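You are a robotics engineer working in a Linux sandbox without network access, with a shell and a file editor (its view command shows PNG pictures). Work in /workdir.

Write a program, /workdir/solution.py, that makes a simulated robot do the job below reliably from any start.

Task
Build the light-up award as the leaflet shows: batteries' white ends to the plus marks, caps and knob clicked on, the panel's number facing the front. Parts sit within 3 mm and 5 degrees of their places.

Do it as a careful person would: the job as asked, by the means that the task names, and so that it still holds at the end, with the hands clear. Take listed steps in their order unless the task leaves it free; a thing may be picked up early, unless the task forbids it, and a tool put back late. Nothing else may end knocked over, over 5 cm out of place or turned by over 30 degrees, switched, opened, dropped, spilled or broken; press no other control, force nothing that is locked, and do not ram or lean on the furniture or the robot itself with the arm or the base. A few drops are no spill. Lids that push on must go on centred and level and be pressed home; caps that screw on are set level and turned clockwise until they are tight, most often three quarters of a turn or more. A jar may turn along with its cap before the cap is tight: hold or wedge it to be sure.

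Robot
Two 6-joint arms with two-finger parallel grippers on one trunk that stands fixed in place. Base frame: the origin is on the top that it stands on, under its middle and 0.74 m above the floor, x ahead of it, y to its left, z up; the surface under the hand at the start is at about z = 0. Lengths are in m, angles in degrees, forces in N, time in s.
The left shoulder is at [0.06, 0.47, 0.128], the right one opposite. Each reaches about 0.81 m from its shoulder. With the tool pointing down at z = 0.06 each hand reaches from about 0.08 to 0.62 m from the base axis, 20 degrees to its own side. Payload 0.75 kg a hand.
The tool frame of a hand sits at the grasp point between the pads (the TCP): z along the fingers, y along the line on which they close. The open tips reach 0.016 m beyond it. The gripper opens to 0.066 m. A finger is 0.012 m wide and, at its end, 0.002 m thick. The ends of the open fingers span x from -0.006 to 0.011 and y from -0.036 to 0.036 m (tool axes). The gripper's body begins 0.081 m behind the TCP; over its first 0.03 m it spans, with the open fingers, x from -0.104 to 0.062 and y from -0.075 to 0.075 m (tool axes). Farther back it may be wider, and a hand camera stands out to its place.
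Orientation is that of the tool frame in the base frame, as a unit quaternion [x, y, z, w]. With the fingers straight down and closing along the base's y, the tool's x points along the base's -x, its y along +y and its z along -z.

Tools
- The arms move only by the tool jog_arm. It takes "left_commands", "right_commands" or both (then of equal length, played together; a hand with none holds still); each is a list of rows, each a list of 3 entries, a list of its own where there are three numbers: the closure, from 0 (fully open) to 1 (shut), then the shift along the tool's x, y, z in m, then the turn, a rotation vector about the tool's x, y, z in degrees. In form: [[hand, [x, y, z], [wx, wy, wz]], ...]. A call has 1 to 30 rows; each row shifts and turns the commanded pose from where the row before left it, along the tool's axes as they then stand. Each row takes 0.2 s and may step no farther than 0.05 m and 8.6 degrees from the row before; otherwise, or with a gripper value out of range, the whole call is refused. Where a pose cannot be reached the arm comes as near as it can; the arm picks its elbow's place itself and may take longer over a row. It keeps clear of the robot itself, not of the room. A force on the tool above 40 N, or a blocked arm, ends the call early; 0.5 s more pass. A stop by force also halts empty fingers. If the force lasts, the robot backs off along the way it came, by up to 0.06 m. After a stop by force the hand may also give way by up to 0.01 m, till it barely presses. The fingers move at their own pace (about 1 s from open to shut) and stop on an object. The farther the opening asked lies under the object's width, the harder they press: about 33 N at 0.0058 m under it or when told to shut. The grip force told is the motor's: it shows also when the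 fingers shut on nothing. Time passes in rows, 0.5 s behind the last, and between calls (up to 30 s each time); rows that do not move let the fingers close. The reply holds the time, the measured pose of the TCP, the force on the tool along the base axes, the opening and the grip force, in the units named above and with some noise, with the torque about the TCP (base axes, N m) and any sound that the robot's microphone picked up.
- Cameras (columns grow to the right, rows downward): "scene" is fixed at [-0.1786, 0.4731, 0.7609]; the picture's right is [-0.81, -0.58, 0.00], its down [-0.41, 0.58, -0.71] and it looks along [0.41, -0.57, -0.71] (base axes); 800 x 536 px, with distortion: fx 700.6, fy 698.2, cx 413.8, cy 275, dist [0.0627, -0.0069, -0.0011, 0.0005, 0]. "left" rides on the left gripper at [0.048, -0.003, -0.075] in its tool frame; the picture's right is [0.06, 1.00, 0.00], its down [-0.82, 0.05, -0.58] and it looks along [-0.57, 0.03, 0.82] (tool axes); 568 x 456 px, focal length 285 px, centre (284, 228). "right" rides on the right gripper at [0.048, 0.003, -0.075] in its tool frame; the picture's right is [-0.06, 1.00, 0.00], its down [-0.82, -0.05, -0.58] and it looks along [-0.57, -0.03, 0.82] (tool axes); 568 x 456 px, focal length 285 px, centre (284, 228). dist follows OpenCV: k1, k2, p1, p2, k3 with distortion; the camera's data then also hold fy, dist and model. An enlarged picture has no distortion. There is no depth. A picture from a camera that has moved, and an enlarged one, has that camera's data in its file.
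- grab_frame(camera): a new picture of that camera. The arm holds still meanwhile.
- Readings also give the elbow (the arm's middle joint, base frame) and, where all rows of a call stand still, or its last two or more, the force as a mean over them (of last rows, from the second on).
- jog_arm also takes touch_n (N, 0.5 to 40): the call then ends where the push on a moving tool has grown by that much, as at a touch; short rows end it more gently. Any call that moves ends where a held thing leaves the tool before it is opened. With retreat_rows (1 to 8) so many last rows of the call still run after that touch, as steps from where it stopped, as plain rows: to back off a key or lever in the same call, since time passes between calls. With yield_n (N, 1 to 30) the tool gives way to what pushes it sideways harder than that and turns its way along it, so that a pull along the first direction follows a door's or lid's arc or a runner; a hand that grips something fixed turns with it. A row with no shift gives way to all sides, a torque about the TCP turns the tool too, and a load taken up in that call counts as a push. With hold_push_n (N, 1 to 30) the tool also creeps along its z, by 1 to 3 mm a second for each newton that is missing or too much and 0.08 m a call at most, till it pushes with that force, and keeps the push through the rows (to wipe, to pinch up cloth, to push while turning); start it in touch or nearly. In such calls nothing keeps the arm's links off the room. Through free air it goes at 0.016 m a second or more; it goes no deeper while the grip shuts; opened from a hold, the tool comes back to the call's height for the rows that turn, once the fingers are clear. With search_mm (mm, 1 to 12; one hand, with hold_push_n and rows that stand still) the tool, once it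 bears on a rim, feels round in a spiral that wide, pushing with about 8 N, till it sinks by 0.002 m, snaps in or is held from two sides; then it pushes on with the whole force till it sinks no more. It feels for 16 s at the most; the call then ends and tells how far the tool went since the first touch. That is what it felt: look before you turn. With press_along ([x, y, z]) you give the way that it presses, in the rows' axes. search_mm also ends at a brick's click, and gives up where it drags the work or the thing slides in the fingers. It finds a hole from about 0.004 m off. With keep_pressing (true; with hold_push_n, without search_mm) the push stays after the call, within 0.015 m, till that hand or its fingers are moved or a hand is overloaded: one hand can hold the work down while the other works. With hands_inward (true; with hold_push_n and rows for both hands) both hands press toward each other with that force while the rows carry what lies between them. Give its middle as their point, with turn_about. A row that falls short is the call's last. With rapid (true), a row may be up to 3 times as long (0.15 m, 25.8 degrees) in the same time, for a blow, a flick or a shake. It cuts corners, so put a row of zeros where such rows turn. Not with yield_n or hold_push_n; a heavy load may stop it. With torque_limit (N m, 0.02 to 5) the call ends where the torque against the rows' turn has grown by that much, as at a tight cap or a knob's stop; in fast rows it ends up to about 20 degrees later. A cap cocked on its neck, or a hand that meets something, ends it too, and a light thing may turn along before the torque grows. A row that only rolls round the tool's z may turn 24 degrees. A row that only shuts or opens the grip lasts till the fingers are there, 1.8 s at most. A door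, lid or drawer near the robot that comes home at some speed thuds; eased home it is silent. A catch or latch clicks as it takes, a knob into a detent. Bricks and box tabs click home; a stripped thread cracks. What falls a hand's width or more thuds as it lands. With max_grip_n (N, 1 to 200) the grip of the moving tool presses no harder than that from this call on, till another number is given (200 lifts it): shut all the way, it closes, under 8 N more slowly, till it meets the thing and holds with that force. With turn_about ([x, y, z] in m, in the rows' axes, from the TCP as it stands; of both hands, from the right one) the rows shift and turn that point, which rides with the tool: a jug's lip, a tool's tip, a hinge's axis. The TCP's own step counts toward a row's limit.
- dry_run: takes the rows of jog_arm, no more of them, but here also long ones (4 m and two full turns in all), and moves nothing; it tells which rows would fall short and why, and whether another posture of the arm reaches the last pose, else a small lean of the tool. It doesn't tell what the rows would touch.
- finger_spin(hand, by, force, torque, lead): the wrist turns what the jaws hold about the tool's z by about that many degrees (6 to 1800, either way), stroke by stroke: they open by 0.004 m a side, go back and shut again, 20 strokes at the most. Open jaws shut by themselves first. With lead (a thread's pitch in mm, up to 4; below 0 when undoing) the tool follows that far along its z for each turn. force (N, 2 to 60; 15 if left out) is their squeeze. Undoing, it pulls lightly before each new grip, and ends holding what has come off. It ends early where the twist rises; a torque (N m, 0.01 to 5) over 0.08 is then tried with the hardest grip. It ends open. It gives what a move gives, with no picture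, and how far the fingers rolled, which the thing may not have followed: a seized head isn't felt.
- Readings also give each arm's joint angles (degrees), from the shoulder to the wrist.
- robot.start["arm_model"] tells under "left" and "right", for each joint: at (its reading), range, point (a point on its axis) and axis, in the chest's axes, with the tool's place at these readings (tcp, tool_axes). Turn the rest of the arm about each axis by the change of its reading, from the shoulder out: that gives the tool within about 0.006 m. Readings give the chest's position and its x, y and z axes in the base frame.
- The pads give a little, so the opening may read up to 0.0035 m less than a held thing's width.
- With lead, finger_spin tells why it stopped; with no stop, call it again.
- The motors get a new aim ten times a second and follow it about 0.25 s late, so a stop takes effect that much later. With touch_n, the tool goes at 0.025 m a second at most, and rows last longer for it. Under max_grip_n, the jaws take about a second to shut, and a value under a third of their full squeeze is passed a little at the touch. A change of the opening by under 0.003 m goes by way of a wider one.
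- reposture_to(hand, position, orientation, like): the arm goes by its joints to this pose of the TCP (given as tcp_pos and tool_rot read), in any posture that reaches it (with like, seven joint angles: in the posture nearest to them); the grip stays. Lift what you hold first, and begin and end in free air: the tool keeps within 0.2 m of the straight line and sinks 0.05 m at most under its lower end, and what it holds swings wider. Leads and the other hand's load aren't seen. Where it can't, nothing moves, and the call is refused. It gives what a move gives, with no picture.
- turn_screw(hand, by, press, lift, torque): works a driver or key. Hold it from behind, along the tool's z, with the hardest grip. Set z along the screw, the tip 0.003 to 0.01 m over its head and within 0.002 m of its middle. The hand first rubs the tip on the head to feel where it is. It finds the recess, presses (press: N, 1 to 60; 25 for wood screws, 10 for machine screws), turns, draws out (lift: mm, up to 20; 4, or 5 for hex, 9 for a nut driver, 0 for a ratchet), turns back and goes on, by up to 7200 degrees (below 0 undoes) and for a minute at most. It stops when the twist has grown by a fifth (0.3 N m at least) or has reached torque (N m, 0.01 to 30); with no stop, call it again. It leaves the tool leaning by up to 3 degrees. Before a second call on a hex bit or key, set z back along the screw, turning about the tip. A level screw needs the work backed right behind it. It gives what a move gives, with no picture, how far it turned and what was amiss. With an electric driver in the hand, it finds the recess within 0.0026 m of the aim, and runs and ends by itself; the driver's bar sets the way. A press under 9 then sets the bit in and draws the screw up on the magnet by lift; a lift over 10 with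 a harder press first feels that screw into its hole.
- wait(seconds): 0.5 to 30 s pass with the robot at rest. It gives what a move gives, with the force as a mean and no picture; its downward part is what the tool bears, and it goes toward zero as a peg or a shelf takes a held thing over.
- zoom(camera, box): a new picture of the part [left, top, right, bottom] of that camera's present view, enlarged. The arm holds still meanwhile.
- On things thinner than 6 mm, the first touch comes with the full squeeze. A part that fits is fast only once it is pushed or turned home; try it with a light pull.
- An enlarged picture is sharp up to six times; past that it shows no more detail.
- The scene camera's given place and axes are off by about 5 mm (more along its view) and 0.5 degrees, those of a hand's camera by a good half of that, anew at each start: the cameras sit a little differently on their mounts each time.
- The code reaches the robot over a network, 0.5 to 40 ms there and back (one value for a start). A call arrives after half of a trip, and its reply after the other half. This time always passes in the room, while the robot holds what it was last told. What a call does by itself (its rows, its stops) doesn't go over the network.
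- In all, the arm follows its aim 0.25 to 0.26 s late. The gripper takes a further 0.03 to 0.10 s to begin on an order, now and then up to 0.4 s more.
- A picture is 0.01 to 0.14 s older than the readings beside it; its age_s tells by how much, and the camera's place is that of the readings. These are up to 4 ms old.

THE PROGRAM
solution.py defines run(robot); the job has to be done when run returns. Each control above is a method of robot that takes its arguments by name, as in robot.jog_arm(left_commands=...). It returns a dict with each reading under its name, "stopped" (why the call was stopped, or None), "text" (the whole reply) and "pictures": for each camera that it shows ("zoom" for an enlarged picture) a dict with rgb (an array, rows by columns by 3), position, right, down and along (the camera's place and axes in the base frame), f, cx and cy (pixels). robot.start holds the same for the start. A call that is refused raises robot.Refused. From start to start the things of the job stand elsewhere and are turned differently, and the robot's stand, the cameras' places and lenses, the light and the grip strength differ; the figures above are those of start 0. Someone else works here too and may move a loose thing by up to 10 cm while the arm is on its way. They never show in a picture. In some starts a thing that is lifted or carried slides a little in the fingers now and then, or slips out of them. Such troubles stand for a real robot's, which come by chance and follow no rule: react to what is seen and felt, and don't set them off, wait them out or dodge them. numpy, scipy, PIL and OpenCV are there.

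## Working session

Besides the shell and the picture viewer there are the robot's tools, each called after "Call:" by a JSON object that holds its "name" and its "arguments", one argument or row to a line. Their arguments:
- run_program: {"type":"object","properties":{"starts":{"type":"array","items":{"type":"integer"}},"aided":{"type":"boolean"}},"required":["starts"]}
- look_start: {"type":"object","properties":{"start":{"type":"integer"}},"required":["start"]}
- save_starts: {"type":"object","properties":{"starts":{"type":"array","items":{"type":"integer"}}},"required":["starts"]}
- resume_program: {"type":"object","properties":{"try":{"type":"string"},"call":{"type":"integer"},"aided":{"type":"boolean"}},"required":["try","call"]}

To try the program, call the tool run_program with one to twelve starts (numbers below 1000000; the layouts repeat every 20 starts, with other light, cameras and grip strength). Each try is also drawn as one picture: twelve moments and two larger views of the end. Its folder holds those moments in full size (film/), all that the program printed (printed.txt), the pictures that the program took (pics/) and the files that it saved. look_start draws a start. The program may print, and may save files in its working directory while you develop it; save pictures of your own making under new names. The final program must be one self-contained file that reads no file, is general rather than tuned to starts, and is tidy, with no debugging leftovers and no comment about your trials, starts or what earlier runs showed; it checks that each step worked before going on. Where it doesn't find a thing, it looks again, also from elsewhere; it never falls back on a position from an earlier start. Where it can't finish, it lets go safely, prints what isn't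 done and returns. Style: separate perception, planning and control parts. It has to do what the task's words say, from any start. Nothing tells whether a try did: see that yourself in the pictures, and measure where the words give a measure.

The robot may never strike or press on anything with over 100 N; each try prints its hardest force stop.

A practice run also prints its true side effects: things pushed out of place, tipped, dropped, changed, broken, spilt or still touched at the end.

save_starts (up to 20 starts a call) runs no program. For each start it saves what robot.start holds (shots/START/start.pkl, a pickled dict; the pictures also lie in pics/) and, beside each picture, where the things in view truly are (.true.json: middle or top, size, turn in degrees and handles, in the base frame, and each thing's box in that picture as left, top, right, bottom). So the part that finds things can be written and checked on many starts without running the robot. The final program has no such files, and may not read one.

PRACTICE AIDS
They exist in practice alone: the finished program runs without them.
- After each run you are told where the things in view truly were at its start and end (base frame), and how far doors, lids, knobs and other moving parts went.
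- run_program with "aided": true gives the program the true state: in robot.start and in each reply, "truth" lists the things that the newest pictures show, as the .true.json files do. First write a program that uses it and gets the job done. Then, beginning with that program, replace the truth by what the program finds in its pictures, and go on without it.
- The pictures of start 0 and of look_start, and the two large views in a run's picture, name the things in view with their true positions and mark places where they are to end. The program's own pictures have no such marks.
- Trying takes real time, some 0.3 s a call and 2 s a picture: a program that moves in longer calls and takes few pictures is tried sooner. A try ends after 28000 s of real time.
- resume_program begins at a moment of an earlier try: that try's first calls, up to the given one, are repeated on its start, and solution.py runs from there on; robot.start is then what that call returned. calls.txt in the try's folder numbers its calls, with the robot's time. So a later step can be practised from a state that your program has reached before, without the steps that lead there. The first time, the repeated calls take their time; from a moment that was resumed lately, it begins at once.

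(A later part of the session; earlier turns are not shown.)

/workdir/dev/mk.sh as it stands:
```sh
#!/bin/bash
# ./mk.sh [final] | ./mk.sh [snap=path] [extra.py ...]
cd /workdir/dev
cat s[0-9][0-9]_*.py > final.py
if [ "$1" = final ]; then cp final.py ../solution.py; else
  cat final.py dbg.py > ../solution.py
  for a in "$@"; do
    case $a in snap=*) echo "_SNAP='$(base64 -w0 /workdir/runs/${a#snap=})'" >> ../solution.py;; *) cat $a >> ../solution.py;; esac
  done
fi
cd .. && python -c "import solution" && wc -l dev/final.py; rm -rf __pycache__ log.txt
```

View /tmp/m.png

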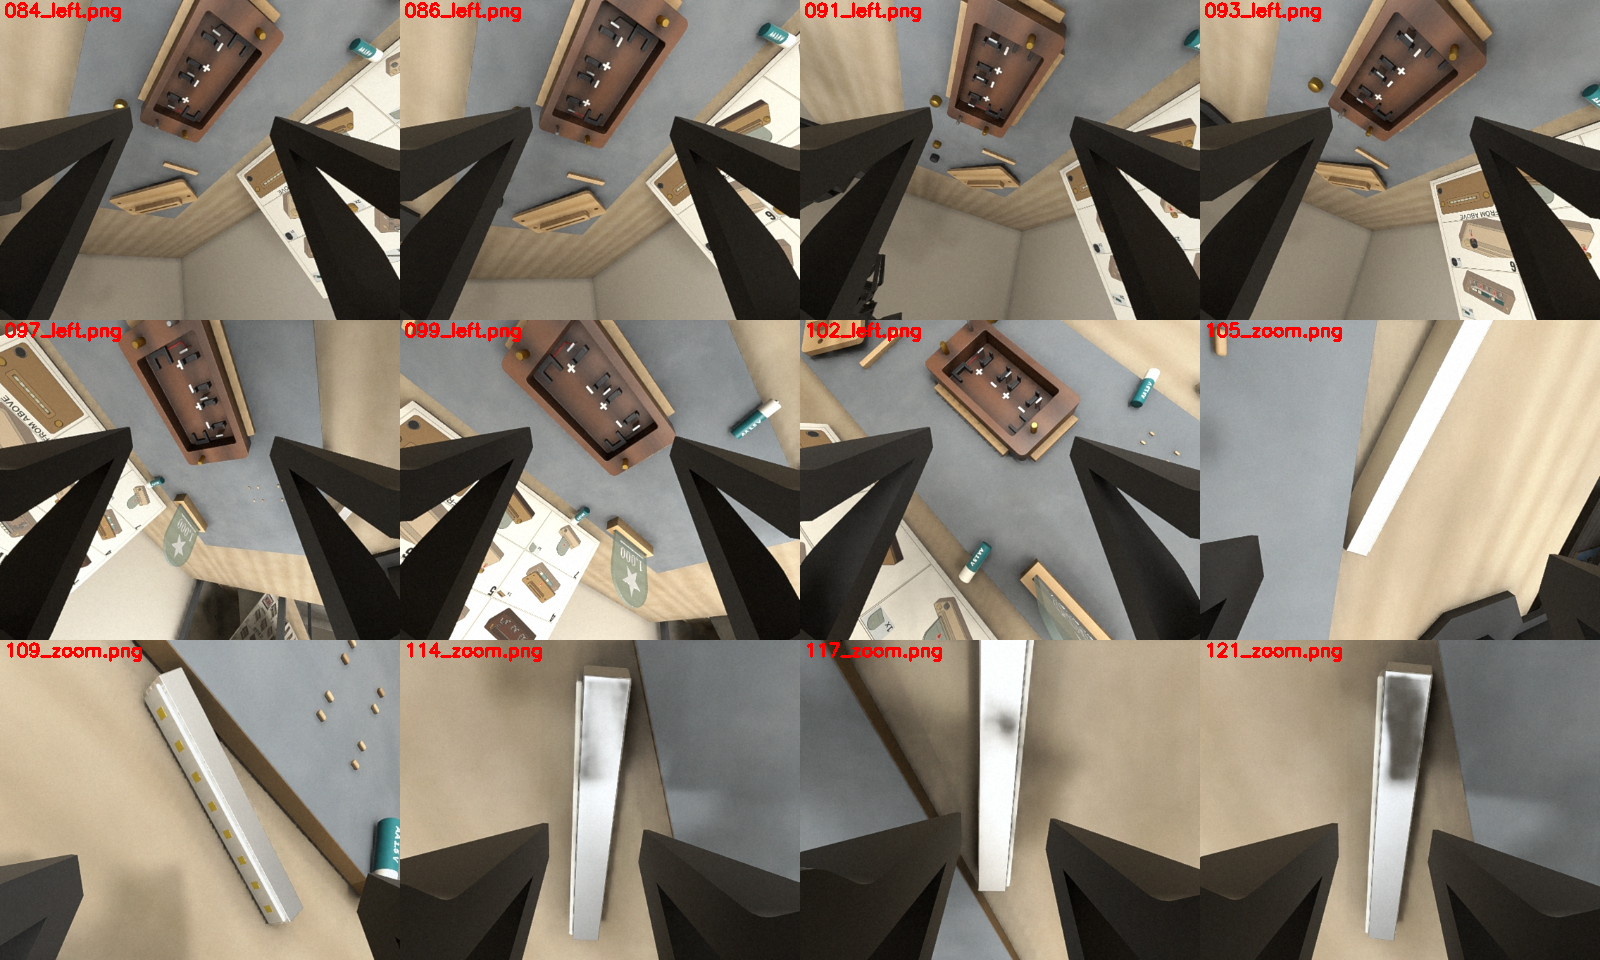

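```bash
cd /workdir/dev; echo "DROP_KINDS={};STOP_AT='battery'" > x_cfg.py; ./mk.sh x_cfg.py x_drop.py; cd ../runs; grep -h -B2 "not lie quite" 0[45]*/log.txt | grep "fit#" | cut -c1-100 | awk '{print}' | head -40
```

```text
2536 dev/final.py
[88]   fit#8 bar sup 1.00 n 133 d [ -4.7 -11.7   0.2   1.2   2.5  -0.2] sd [0.36 0.82 0.03]
[321]   fit#56 cap sup 0.94 n 130 d [  5.4   4.8  -9.2   3.  -90.   -3.4] sd [0.04 0.07 0.17]
[273]   fit#41 cap sup 0.93 n 110 d [  7.7   3.6  -9.3  18.5 -88.1   5. ] sd [0.12 0.12 0.18]
[320]   fit#51 cap sup 0.98 n 110 d [   4.8    5.7   -9.5  -21.4 -105.1  -95. ] sd [0.11 0.11 0.17]
[416]   fit#55 cap sup 0.93 n 130 d [  6.8   5.5  -9.4  58.2 -74.9  58.1] sd [0.11 0.11 0.17]
[405]   fit#55 cap sup 0.82 n 130 d [  1.1   8.5  -8.5  73.2 -66.6 -72.4] sd [0.06 0.03 0.17]
[336]   fit#61 cap sup 0.94 n 130 d [  6.1   5.8  -9.4 101.  -35.   97.1] sd [0.04 0.04 0.17]
[301]   fit#51 cap sup 0.88 n 130 d [  5.9   1.8 -10.   41.9 -79.7   3.9] sd [0.05 0.06 0.17]
[755]   fit#66 cover sup 0.58 n 432 d [-8.5  4.9 -2.4  1.3  6.   0.9] sd [0.13 0.39 0.47]
[776]   fit#68 cover sup 0.68 n 392 d [  4.8 -13.3   8.9  -0.7   2.5   0.4] sd [0.17 0.37 0.34]
[780]   fit#69 cover sup 0.73 n 371 d [ 1.6 -5.9  5.6  0.1  1.3 -0.2] sd [0.15 0.47 0.29]
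[490]   fit#67 cap sup 0.69 n 47 d [ 11.7 -11.6  11.1   0.8 -92.8  -1.3] sd [0.63 0.51 0.02]
[534]   fit#68 cap sup 0.75 n 34 d [-2.1 -5.9 11.6  2.2 89.   0.7] sd [1.15 0.64 0.17]
[471]   fit#40 cover sup 0.77 n 344 d [ 2.8 -2.2  9.1  1.5  2.2 -0. ] sd [0.38 0.17 0.54]
[561]   fit#58 cap sup 0.72 n 29 d [-0.8 -4.5  9.3  0.8 89.7 -0.8] sd [1.52 1.23 0.3 ]
[645]   fit#68 cap sup 1.00 n 1 d [   0.     0.    14.  -180.     0.7   -0. ] sd [10. 10.  3.]
[727]   fit#69 cap sup 0.63 n 60 d [ -2.2 -13.2  10.7  -3.1  88.9  -1.2] sd [0.92 0.53 0.2 ]
[810]   fit#70 cap sup 0.66 n 55 d [ -1.8 -13.   10.9  -0.8  88.   -2.4] sd [0.67 0.4  0.12]
[851]   fit#71 cap sup 1.00 n 8 d [  -4.6    2.3    0.2    0.    -0.  -165.6] sd [0.44 0.38 2.98]
[895]   fit#72 cap sup 1.00 n 23 d [  -3.1  -11.3    9.5 -124.8    3.1 -125.8] sd [1.22 1.03 0.16]
[401]   fit#71 cap sup 0.92 n 130 d [  5.7   2.9  -9.8  27.8 -87.  -27.3] sd [0.03 0.06 0.17]
[111]   fit#10 bar sup 0.64 n 119 d [-11.7  -2.8  -5.1   1.5  -0.5  -1.2] sd [0.34 0.22 0.54]
[344]   fit#33 battery sup 0.60 n 104 d [-11.1  -0.5   1.1  -0.1   0.8  -1.4] sd [0.09 0.09 0.43]
[121]   fit#13 bar sup 0.64 n 96 d [  1.  -13.1  -0.3  -0.3  -1.4  -0.8] sd [0.44 1.11 0.11]
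[124]   fit#14 bar sup 0.62 n 131 d [ 1.5 14.1 -0.2 -0.3  0.1  0.1] sd [0.34 0.23 0.06]
[155]   fit#20 bar sup 0.76 n 121 d [  3.5 -11.9   0.1  -0.4  -3.   -1.7] sd [0.37 0.17 0.08]
[161]   fit#21 bar sup 0.87 n 76 d [ -1.7 -11.9   0.1   0.2  -0.9  -0.2] sd [0.41 0.65 0.08]
[167]   fit#22 bar sup 0.68 n 228 d [16.6  8.7  0.3  0.1 -0.9  0.7] sd [0.41 0.13 0.04]
[253]   fit#44 bar sup 0.95 n 45 d [  4.9 -17.1   0.3  -0.3   0.1  -1. ] sd [0.06 1.19 0.4 ]
[259]   fit#45 bar sup 0.94 n 32 d [ 1.5  8.6  0.  -0.4  0.2 -0.3] sd [0.07 1.02 0.37]
[422]   fit#24 bar sup 0.76 n 159 d [-11.2  -0.4  -8.8   0.2   0.6   1.7] sd [0.33 0.21 0.45]
[457]   fit#33 bar sup 0.58 n 173 d [-13.   -3.7  -2.    1.6   4.2   0.1] sd [0.09 0.16 0.48]
[463]   fit#34 bar sup 0.74 n 220 d [  2.8   9.3 -14.8  -1.4   2.5   0.1] sd [0.3  0.23 0.45]
[218]   fit#25 battery sup 0.79 n 136 d [-1.7  5.   9.7  1.2  0.   4.6] sd [0.03 0.12 0.32]
[157]   fit#18 bar sup 0.64 n 236 d [-5.2 -9.7 -4.7  1.6 -0.4  2. ] sd [0.25 0.57 0.67]
```

Call:
{"name": "run_program", "arguments": {
  "starts": [508,408]
}}

```text
start 508: the program ran to its end; ended at 311 s after 156 calls; force stops 0; side effects: none; picture: runs/062_start508/film.png
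truly, at the start (base frame, m): led bar middle [0.184, 0.238, 0.007], turned 67.0 degrees; slotted cover middle [0.428, -0.315, 0.033], turned -127.0 degrees; engraved panel middle [0.492, 0.25, 0.082], turned -90.0 degrees; teal battery middle [0.535, 0.143, 0.022], turned 11.0 degrees; teal battery middle [0.231, 0.136, 0.022], turned -164.0 degrees; dome cap middle [0.279, -0.098, 0.022], turned -100.0 degrees; dome cap middle [0.292, -0.24, 0.022], turned -90.0 degrees; dimmer knob middle [0.292, -0.31, 0.023], turned -90.0 degrees; light base middle [0.357, 0.0, 0.038], turned -90.0 degrees; light kit board middle [0.377, 0.0, 0.019], turned -90.0 degrees; light-up award leaflet middle [0.675, 0.038, 0.133], turned -91.0 degrees
truly, at the end (base frame, m): led bar middle [0.376, -0.001, 0.029], turned 90.0 degrees; slotted cover middle [0.428, -0.315, 0.033], turned -127.0 degrees; engraved panel middle [0.492, 0.25, 0.082], turned -90.0 degrees; teal battery middle [0.535, 0.143, 0.022], turned 11.0 degrees; teal battery middle [0.231, 0.136, 0.022], turned -164.0 degrees; dome cap middle [0.279, -0.098, 0.022], turned -100.0 degrees; dome cap middle [0.292, -0.24, 0.022], turned -90.0 degrees; dimmer knob middle [0.292, -0.31, 0.023], turned -90.0 degrees; light base middle [0.357, 0.0, 0.038], turned -90.0 degrees; light kit board middle [0.377, 0.0, 0.019], turned -90.0 degrees; light-up award leaflet middle [0.675, 0.038, 0.133], turned -91.0 degrees
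reached battery

start 408: the program ran to its end; ended at 336 s after 171 calls; force stops 0; side effects: none; picture: runs/062_start408/film.png
truly, at the start (base frame, m): led bar middle [0.184, 0.238, 0.007], turned 67.0 degrees; slotted cover middle [0.428, -0.315, 0.033], turned -127.0 degrees; engraved panel middle [0.492, 0.25, 0.082], turned -90.0 degrees; teal battery middle [0.535, 0.143, 0.022], turned 11.0 degrees; teal battery middle [0.231, 0.136, 0.022], turned -164.0 degrees; dome cap middle [0.279, -0.098, 0.022], turned -100.0 degrees; dome cap middle [0.292, -0.24, 0.022], turned -90.0 degrees; dimmer knob middle [0.292, -0.31, 0.023], turned -90.0 degrees; light base middle [0.357, 0.0, 0.038], turned -90.0 degrees; light kit board middle [0.377, 0.0, 0.019], turned -90.0 degrees; light-up award leaflet middle [0.675, 0.038, 0.133], turned -91.0 degrees
truly, at the end (base frame, m): led bar middle [0.375, -0.001, 0.029], turned 90.0 degrees; slotted cover middle [0.428, -0.315, 0.033], turned -127.0 degrees; engraved panel middle [0.492, 0.25, 0.082], turned -90.0 degrees; teal battery middle [0.535, 0.143, 0.022], turned 11.0 degrees; teal battery middle [0.231, 0.136, 0.022], turned -164.0 degrees; dome cap middle [0.292, -0.24, 0.022], turned -90.0 degrees; dimmer knob middle [0.292, -0.31, 0.023], turned -90.0 degrees; light base middle [0.357, 0.0, 0.038], turned -90.0 degrees; light kit board middle [0.377, 0.0, 0.019], turned -90.0 degrees; light-up award leaflet middle [0.675, 0.038, 0.133], turned -91.0 degrees
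reached battery
```

```bash
cd /workdir/dev && ./mk.sh final; md5sum ../solution.py final_061.py; python lint.py; wc -l ../solution.py
```

```text
2536 dev/final.py
2294357c80967b4ac15eb13812b79c37  ../solution.py
2294357c80967b4ac15eb13812b79c37  final_061.py
unused def run 2529
2536 ../solution.py
```

Call:
{"name": "run_program", "arguments": {
  "starts": [512,513,514,515,516,517,518,519]
}}

```text
start 512: the program ran to its end; ended at 812 s after 466 calls; force stops 0; side effects: none; picture: runs/063_start512/film.png
truly, at the start (base frame, m): led bar middle [0.143, 0.256, 0.007], turned -96.0 degrees; slotted cover middle [0.39, -0.235, 0.032], turned 53.0 degrees; engraved panel middle [0.442, 0.35, 0.082], turned -90.0 degrees; teal battery middle [0.432, 0.122, 0.022], turned -21.0 degrees; teal battery middle [0.396, 0.061, 0.022], turned -149.0 degrees; dome cap middle [0.242, -0.08, 0.022], turned -90.0 degrees; dome cap middle [0.242, -0.14, 0.022], turned -90.0 degrees; dimmer knob middle [0.23, -0.229, 0.023], turned 6.0 degrees; light base middle [0.307, 0.1, 0.038], turned -90.0 degrees; light kit board middle [0.327, 0.1, 0.019], turned -90.0 degrees
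truly, at the end (base frame, m): led bar middle [0.326, 0.1, 0.029], turned 90.0 degrees; slotted cover middle [0.308, 0.101, 0.054], turned -90.0 degrees; engraved panel middle [0.326, 0.1, 0.104], turned -89.0 degrees; dome cap middle [0.325, 0.182, 0.058], turned 92.0 degrees; dome cap middle [0.326, 0.02, 0.058], turned 125.0 degrees; dimmer knob middle [0.28, 0.02, 0.06], turned -130.0 degrees
The award is built.

start 513: the program ran to its end; ended at 811 s after 462 calls; force stops 0; side effects: none; picture: runs/063_start513/film.png
truly, at the start (base frame, m): led bar middle [0.311, 0.394, 0.023], turned -130.0 degrees; slotted cover middle [0.335, -0.15, 0.033], turned -79.0 degrees; engraved panel middle [0.442, 0.35, 0.082], turned -90.0 degrees; teal battery middle [0.345, 0.273, 0.022], turned 72.0 degrees; teal battery middle [0.168, 0.201, 0.022], turned -139.0 degrees; dome cap middle [0.228, -0.065, 0.022], turned -124.0 degrees; dome cap middle [0.242, -0.14, 0.022], turned -90.0 degrees; dimmer knob middle [0.228, -0.219, 0.023], turned -148.0 degrees; light base middle [0.307, 0.1, 0.038], turned -90.0 degrees
truly, at the end (base frame, m): led bar middle [0.326, 0.099, 0.029], turned -90.0 degrees; slotted cover middle [0.308, 0.1, 0.054], turned -90.0 degrees; engraved panel middle [0.326, 0.099, 0.104], turned -90.0 degrees; dome cap middle [0.325, 0.181, 0.058], turned 85.0 degrees; dome cap middle [0.326, 0.019, 0.058], turned 129.0 degrees; dimmer knob middle [0.28, 0.019, 0.06], turned 3.0 degrees
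While fitting the battery, it is no longer where it was seen.
The award is built.

start 514: the program ran to its end; ended at 700 s after 438 calls; force stops 0; side effects: none; picture: runs/063_start514/film.png
truly, at the start (base frame, m): led bar middle [0.408, 0.196, 0.023], turned -103.0 degrees; slotted cover middle [0.42, -0.326, 0.032], turned 12.0 degrees; engraved panel middle [0.492, 0.15, 0.082], turned -90.0 degrees; teal battery middle [0.464, 0.031, 0.022], turned -142.0 degrees; teal battery middle [0.509, -0.138, 0.022], turned -89.0 degrees; dome cap middle [0.282, -0.234, 0.022], turned -54.0 degrees; dome cap middle [0.292, -0.34, 0.022], turned -90.0 degrees; dimmer knob middle [0.292, -0.41, 0.023], turned -90.0 degrees; light base middle [0.357, -0.1, 0.038], turned -90.0 degrees; light kit board middle [0.377, -0.1, 0.019], turned -90.0 degrees; light-up award leaflet middle [0.659, -0.129, 0.133], turned -89.0 degrees
truly, at the end (base frame, m): led bar middle [0.376, -0.1, 0.029], turned -90.0 degrees; slotted cover middle [0.358, -0.101, 0.054], turned -90.0 degrees; engraved panel middle [0.375, -0.102, 0.104], turned -90.0 degrees; teal battery middle [0.34, -0.072, 0.032], turned -90.0 degrees; dome cap middle [0.376, -0.019, 0.058], turned 169.0 degrees; dome cap middle [0.376, -0.181, 0.058], turned 161.0 degrees; dimmer knob middle [0.33, -0.181, 0.06], turned 0.0 degrees
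The award is built.

start 515: the program ran to its end; ended at 811 s after 489 calls; force stops 0; side effects: none; picture: runs/063_start515/film.png
truly, at the start (base frame, m): led bar middle [0.355, 0.099, 0.023], turned 108.0 degrees; slotted cover middle [0.333, -0.173, 0.033], turned 170.0 degrees; engraved panel middle [0.392, 0.25, 0.082], turned -90.0 degrees; teal battery middle [0.436, 0.15, 0.022], turned -76.0 degrees; teal battery middle [0.261, 0.232, 0.022], turned -132.0 degrees; dome cap middle [0.196, -0.209, 0.022], turned -141.0 degrees; dome cap middle [0.197, -0.257, 0.022], turned 81.0 degrees; dimmer knob middle [0.202, -0.321, 0.023], turned 96.0 degrees; light base middle [0.257, 0.0, 0.038], turned -90.0 degrees; light kit board middle [0.277, 0.0, 0.019], turned -90.0 degrees; light-up award leaflet middle [0.573, 0.081, 0.133], turned -92.0 degrees
truly, at the end (base frame, m): led bar middle [0.276, 0.0, 0.029], turned 90.0 degrees; slotted cover middle [0.257, 0.0, 0.054], turned -90.0 degrees; engraved panel middle [0.275, -0.001, 0.104], turned -90.0 degrees; teal battery middle [0.239, -0.027, 0.032], turned -90.0 degrees; teal battery middle [0.239, 0.028, 0.032], turned -90.0 degrees; dome cap middle [0.275, 0.082, 0.058], turned -6.0 degrees; dome cap middle [0.275, -0.08, 0.058], turned 127.0 degrees; dimmer knob middle [0.229, -0.08, 0.06], turned 111.0 degrees
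The award is built.

start 516: the program ran to its end; ended at 724 s after 437 calls; force stops 0; side effects: none; picture: runs/063_start516/film.png
truly, at the start (base frame, m): led bar middle [0.446, -0.083, 0.023], turned -103.0 degrees; slotted cover middle [0.378, -0.44, 0.032], turned -106.0 degrees; engraved panel middle [0.442, 0.15, 0.082], turned -90.0 degrees; teal battery middle [0.366, 0.233, 0.022], turned 176.0 degrees; teal battery middle [0.405, -0.193, 0.022], turned 0.0 degrees; dome cap middle [0.233, -0.216, 0.022], turned -92.0 degrees; dome cap middle [0.23, -0.35, 0.022], turned -166.0 degrees; dimmer knob middle [0.242, -0.41, 0.023], turned -90.0 degrees; light base middle [0.307, -0.1, 0.038], turned -90.0 degrees; light kit board middle [0.327, -0.1, 0.019], turned -90.0 degrees; light-up award leaflet middle [0.622, -0.081, 0.133], turned -91.0 degrees
truly, at the end (base frame, m): led bar middle [0.325, -0.101, 0.029], turned -90.0 degrees; slotted cover middle [0.308, -0.101, 0.054], turned -90.0 degrees; engraved panel middle [0.326, -0.102, 0.104], turned -90.0 degrees; teal battery middle [0.289, -0.073, 0.032], turned -90.0 degrees; dome cap middle [0.325, -0.182, 0.058], turned -107.0 degrees; dome cap middle [0.325, -0.02, 0.058], turned 93.0 degrees; dimmer knob middle [0.279, -0.182, 0.06], turned -61.0 degrees
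While fitting the cap, it does not lie quite as it was seen.
The award is built.

start 517: the program ran to its end; ended at 862 s after 510 calls; force stops 0; side effects: none; picture: runs/063_start517/film.png
truly, at the start (base frame, m): led bar middle [0.426, 0.295, 0.023], turned 82.0 degrees; slotted cover middle [0.307, -0.208, 0.034], turned 87.0 degrees; engraved panel middle [0.392, 0.25, 0.082], turned -90.0 degrees; teal battery middle [0.434, 0.188, 0.022], turned -172.0 degrees; teal battery middle [0.403, 0.01, 0.022], turned -37.0 degrees; dome cap middle [0.2, -0.131, 0.022], turned 84.0 degrees; dome cap middle [0.192, -0.24, 0.022], turned -90.0 degrees; dimmer knob middle [0.192, -0.31, 0.023], turned -90.0 degrees; light base middle [0.257, 0.0, 0.038], turned -90.0 degrees; light kit board middle [0.277, 0.0, 0.019], turned -90.0 degrees; light-up award leaflet middle [0.572, 0.0, 0.133], turned -90.0 degrees
truly, at the end (base frame, m): led bar middle [0.276, 0.0, 0.029], turned 90.0 degrees; slotted cover middle [0.258, 0.002, 0.054], turned -90.0 degrees; engraved panel middle [0.277, 0.001, 0.104], turned -90.0 degrees; teal battery middle [0.24, 0.029, 0.032], turned -90.0 degrees; dome cap middle [0.276, 0.082, 0.058], turned -92.0 degrees; dome cap middle [0.276, -0.08, 0.058], turned -41.0 degrees; dimmer knob middle [0.23, -0.08, 0.06], turned -74.0 degrees
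While fitting the battery, the left arm stopped: stopped in row 7 (left hand): the held thing left the tool; the commanded pose is now the measured one.
The award is built.

start 518: the program ran to its end; ended at 733 s after 450 calls; force stops 0; side effects: none; picture: runs/063_start518/film.png
truly, at the start (base frame, m): led bar middle [0.504, -0.104, 0.023], turned -54.0 degrees; slotted cover middle [0.432, -0.345, 0.034], turned -90.0 degrees; engraved panel middle [0.492, 0.15, 0.082], turned -90.0 degrees; teal battery middle [0.518, 0.05, 0.022], turned -151.0 degrees; teal battery middle [0.364, 0.217, 0.022], turned 122.0 degrees; dome cap middle [0.311, -0.25, 0.022], turned 93.0 degrees; dome cap middle [0.292, -0.34, 0.022], turned -90.0 degrees; dimmer knob middle [0.293, -0.383, 0.023], turned 40.0 degrees; light base middle [0.357, -0.1, 0.038], turned -90.0 degrees; light kit board middle [0.377, -0.1, 0.019], turned -90.0 degrees; light-up award leaflet middle [0.672, -0.077, 0.133], turned -89.0 degrees
truly, at the end (base frame, m): led bar middle [0.375, -0.1, 0.029], turned -90.0 degrees; slotted cover middle [0.357, -0.101, 0.054], turned -90.0 degrees; engraved panel middle [0.375, -0.102, 0.104], turned -90.0 degrees; teal battery middle [0.338, -0.072, 0.032], turned -90.0 degrees; dome cap middle [0.375, -0.019, 0.058], turned -45.0 degrees; dome cap middle [0.374, -0.181, 0.058], turned -41.0 degrees; dimmer knob middle [0.328, -0.181, 0.06], turned 71.0 degrees
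The award is built.

start 519: the program ran to its end; ended at 790 s after 449 calls; force stops 0; side effects: none; picture: runs/063_start519/film.png
truly, at the start (base frame, m): led bar middle [0.364, -0.024, 0.023], turned -56.0 degrees; slotted cover middle [0.334, -0.344, 0.031], turned -178.0 degrees; engraved panel middle [0.392, 0.25, 0.082], turned -90.0 degrees; teal battery middle [0.174, -0.089, 0.022], turned -78.0 degrees; teal battery middle [0.162, 0.163, 0.022], turned 41.0 degrees; dome cap middle [0.189, -0.159, 0.022], turned -81.0 degrees; dome cap middle [0.178, -0.209, 0.022], turned 75.0 degrees; dimmer knob middle [0.183, -0.287, 0.023], turned -147.0 degrees; light base middle [0.257, 0.0, 0.038], turned -90.0 degrees; light kit board middle [0.277, 0.0, 0.019], turned -90.0 degrees; light-up award leaflet middle [0.571, 0.038, 0.133], turned -90.0 degrees
truly, at the end (base frame, m): led bar middle [0.275, 0.0, 0.029], turned -90.0 degrees; slotted cover middle [0.258, 0.0, 0.054], turned -90.0 degrees; engraved panel middle [0.277, -0.001, 0.104], turned -90.0 degrees; teal battery middle [0.239, 0.028, 0.032], turned -90.0 degrees; dome cap middle [0.276, 0.081, 0.058], turned 173.0 degrees; dome cap middle [0.275, -0.081, 0.058], turned 118.0 degrees; dimmer knob middle [0.229, -0.08, 0.06], turned -53.0 degrees
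While fitting the LED bar, it is no longer where it was seen.
The award is built.
```

```bash
cd /workdir/dev && cat inside.py; python inside.py 063; ls -la /tmp/m.png
```

```text
import sys,glob,json,cv2,numpy as np,re
ims=[]
for r in sorted(glob.glob('/workdir/runs/%s_start*'%sys.argv[1])):
    best=None
    for p in sorted(glob.glob(r+'/pics/*.png')+glob.glob(r+'/pics/*.jpg')):
        if 'scene' in p or 'zoom' in p: continue
        im=cv2.imread(p);f=cv2.GaussianBlur(im,(0,0),1.5).astype(np.float32)+10
        teal=(np.log(f[...,1]/f[...,2])>0.35)&(np.log(f[...,0]/f[...,2])>0.3)
        n,lab,st,c=cv2.connectedComponentsWithStats(teal.astype(np.uint8))
        big=[k for k in range(1,n) if st[k,4]>350 and st[k,4]<9000]
        if len(big)>=2: best=p,im
    if best is None: print(r,'none');continue
    im=best[1].copy();cv2.putText(im,r[-3:]+' '+best[0].split('/')[-1],(5,22),0,0.7,(0,0,255),2);ims.append(cv2.resize(im,None,fx=.75,fy=.75,interpolation=cv2.INTER_AREA))
while len(ims)%4: ims.append(ims[0]*0)
cv2.imwrite('/tmp/m.png',np.vstack([np.hstack(ims[i:i+4]) for i in range(0,len(ims),4)]))
-rw-r--r-- 1 agent agent 1758103 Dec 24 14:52 /tmp/m.png
```

View /tmp/m.png

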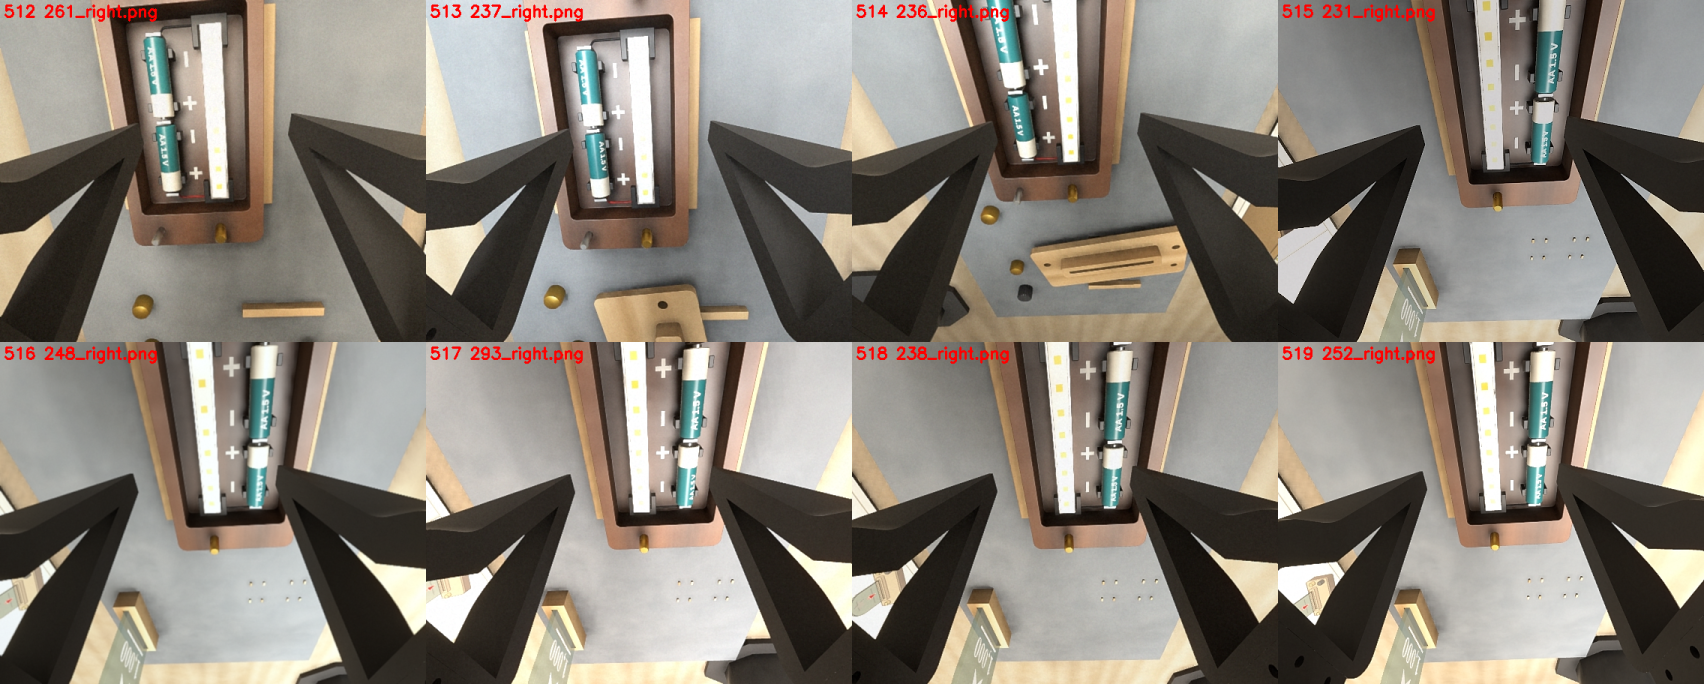

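View /workdir/runs/063_start517/film.png

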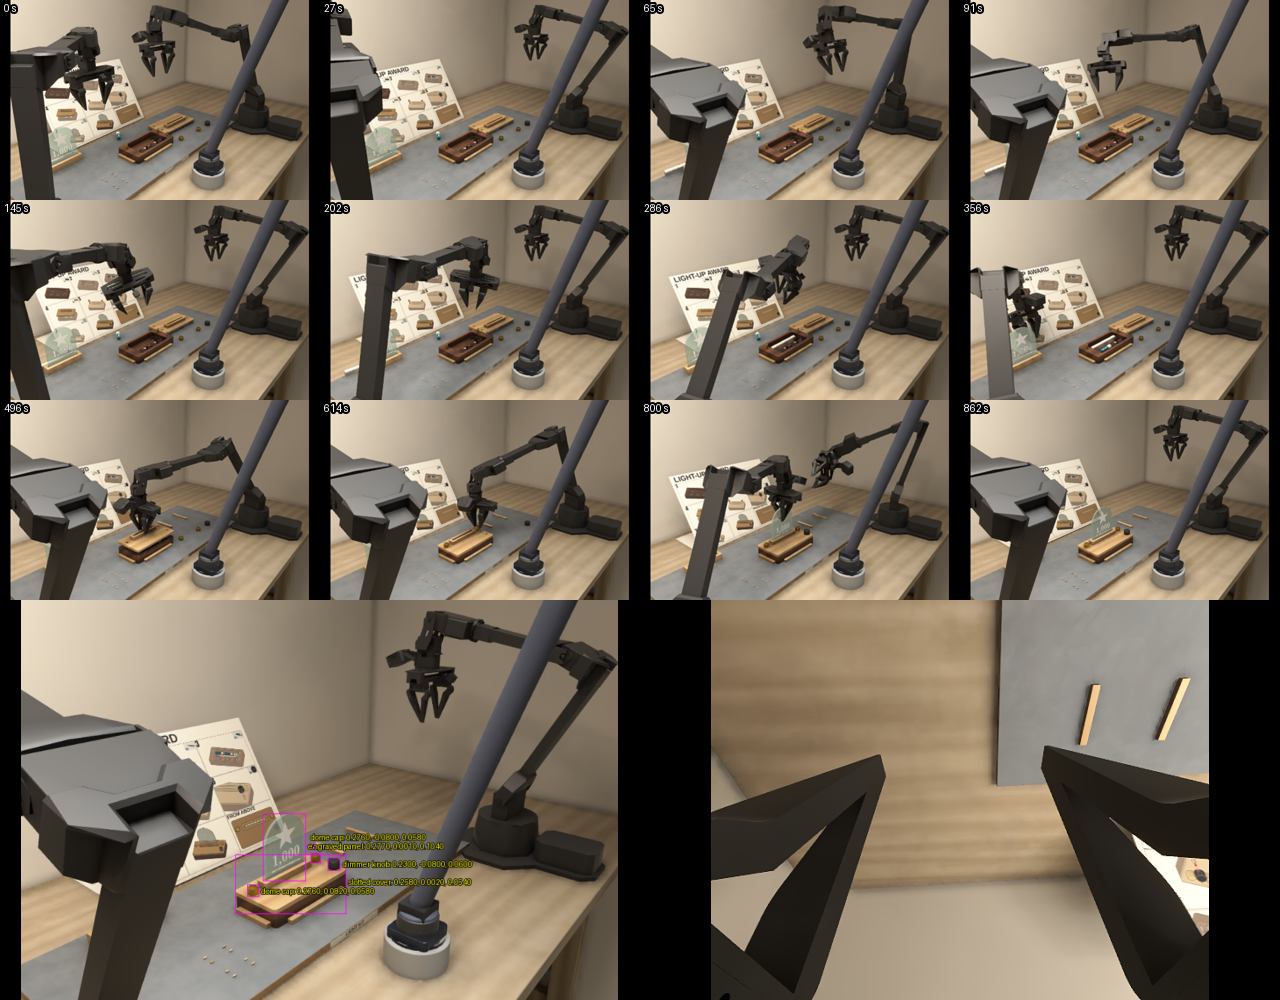

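```bash
cd /workdir && md5sum solution.py runs/063_start517/solution.py runs/061_start500/solution.py; grep -nE "open\(|pickle|imwrite|imread|truth|np\.load|np\.save|TODO|DEBUG" solution.py; grep -nE "^(import|from) " solution.py; grep -H . runs/061_start5*/printed.txt runs/063_start5*/printed.txt | grep -v "The award is built" | cut -c1-220
```

```text
2294357c80967b4ac15eb13812b79c37  solution.py
2294357c80967b4ac15eb13812b79c37  runs/063_start517/solution.py
2294357c80967b4ac15eb13812b79c37  runs/061_start500/solution.py
9:import collections
10:import contextlib
11:import copy
12:import itertools
13:import math
15:import cv2
16:import numpy as np
17:from scipy.optimize import least_squares, linprog
18:from scipy.spatial import ConvexHull
19:from scipy.spatial.transform import Rotation
runs/061_start503/printed.txt:While fitting the battery, it is no longer where it was seen.
runs/061_start505/printed.txt:While fitting the cap, it is no longer where it was seen.
runs/061_start505/printed.txt:While fitting the cap, it does not lie quite as it was seen.
runs/061_start508/printed.txt:While fitting the LED bar, it does not lie quite as it was seen.
runs/061_start508/printed.txt:While fitting the LED bar, it does not lie quite as it was seen.
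runs/061_start508/printed.txt:While fitting the LED bar, it does not lie quite as it was seen.
runs/061_start510/printed.txt:While fitting the battery, the right arm stopped: stopped in row 14 (right hand): the held thing left the tool; the commanded pose is now the measured one.
runs/061_start511/printed.txt:While fitting the battery, it is no longer where it was seen.
runs/061_start511/printed.txt:While fitting the cap, it does not lie quite as it was seen.
runs/063_start513/printed.txt:While fitting the battery, it is no longer where it was seen.
runs/063_start516/printed.txt:While fitting the cap, it does not lie quite as it was seen.
runs/063_start517/printed.txt:While fitting the battery, the left arm stopped: stopped in row 7 (left hand): the held thing left the tool; the commanded pose is now the measured one.
runs/063_start519/printed.txt:While fitting the LED bar, it is no longer where it was seen.
```

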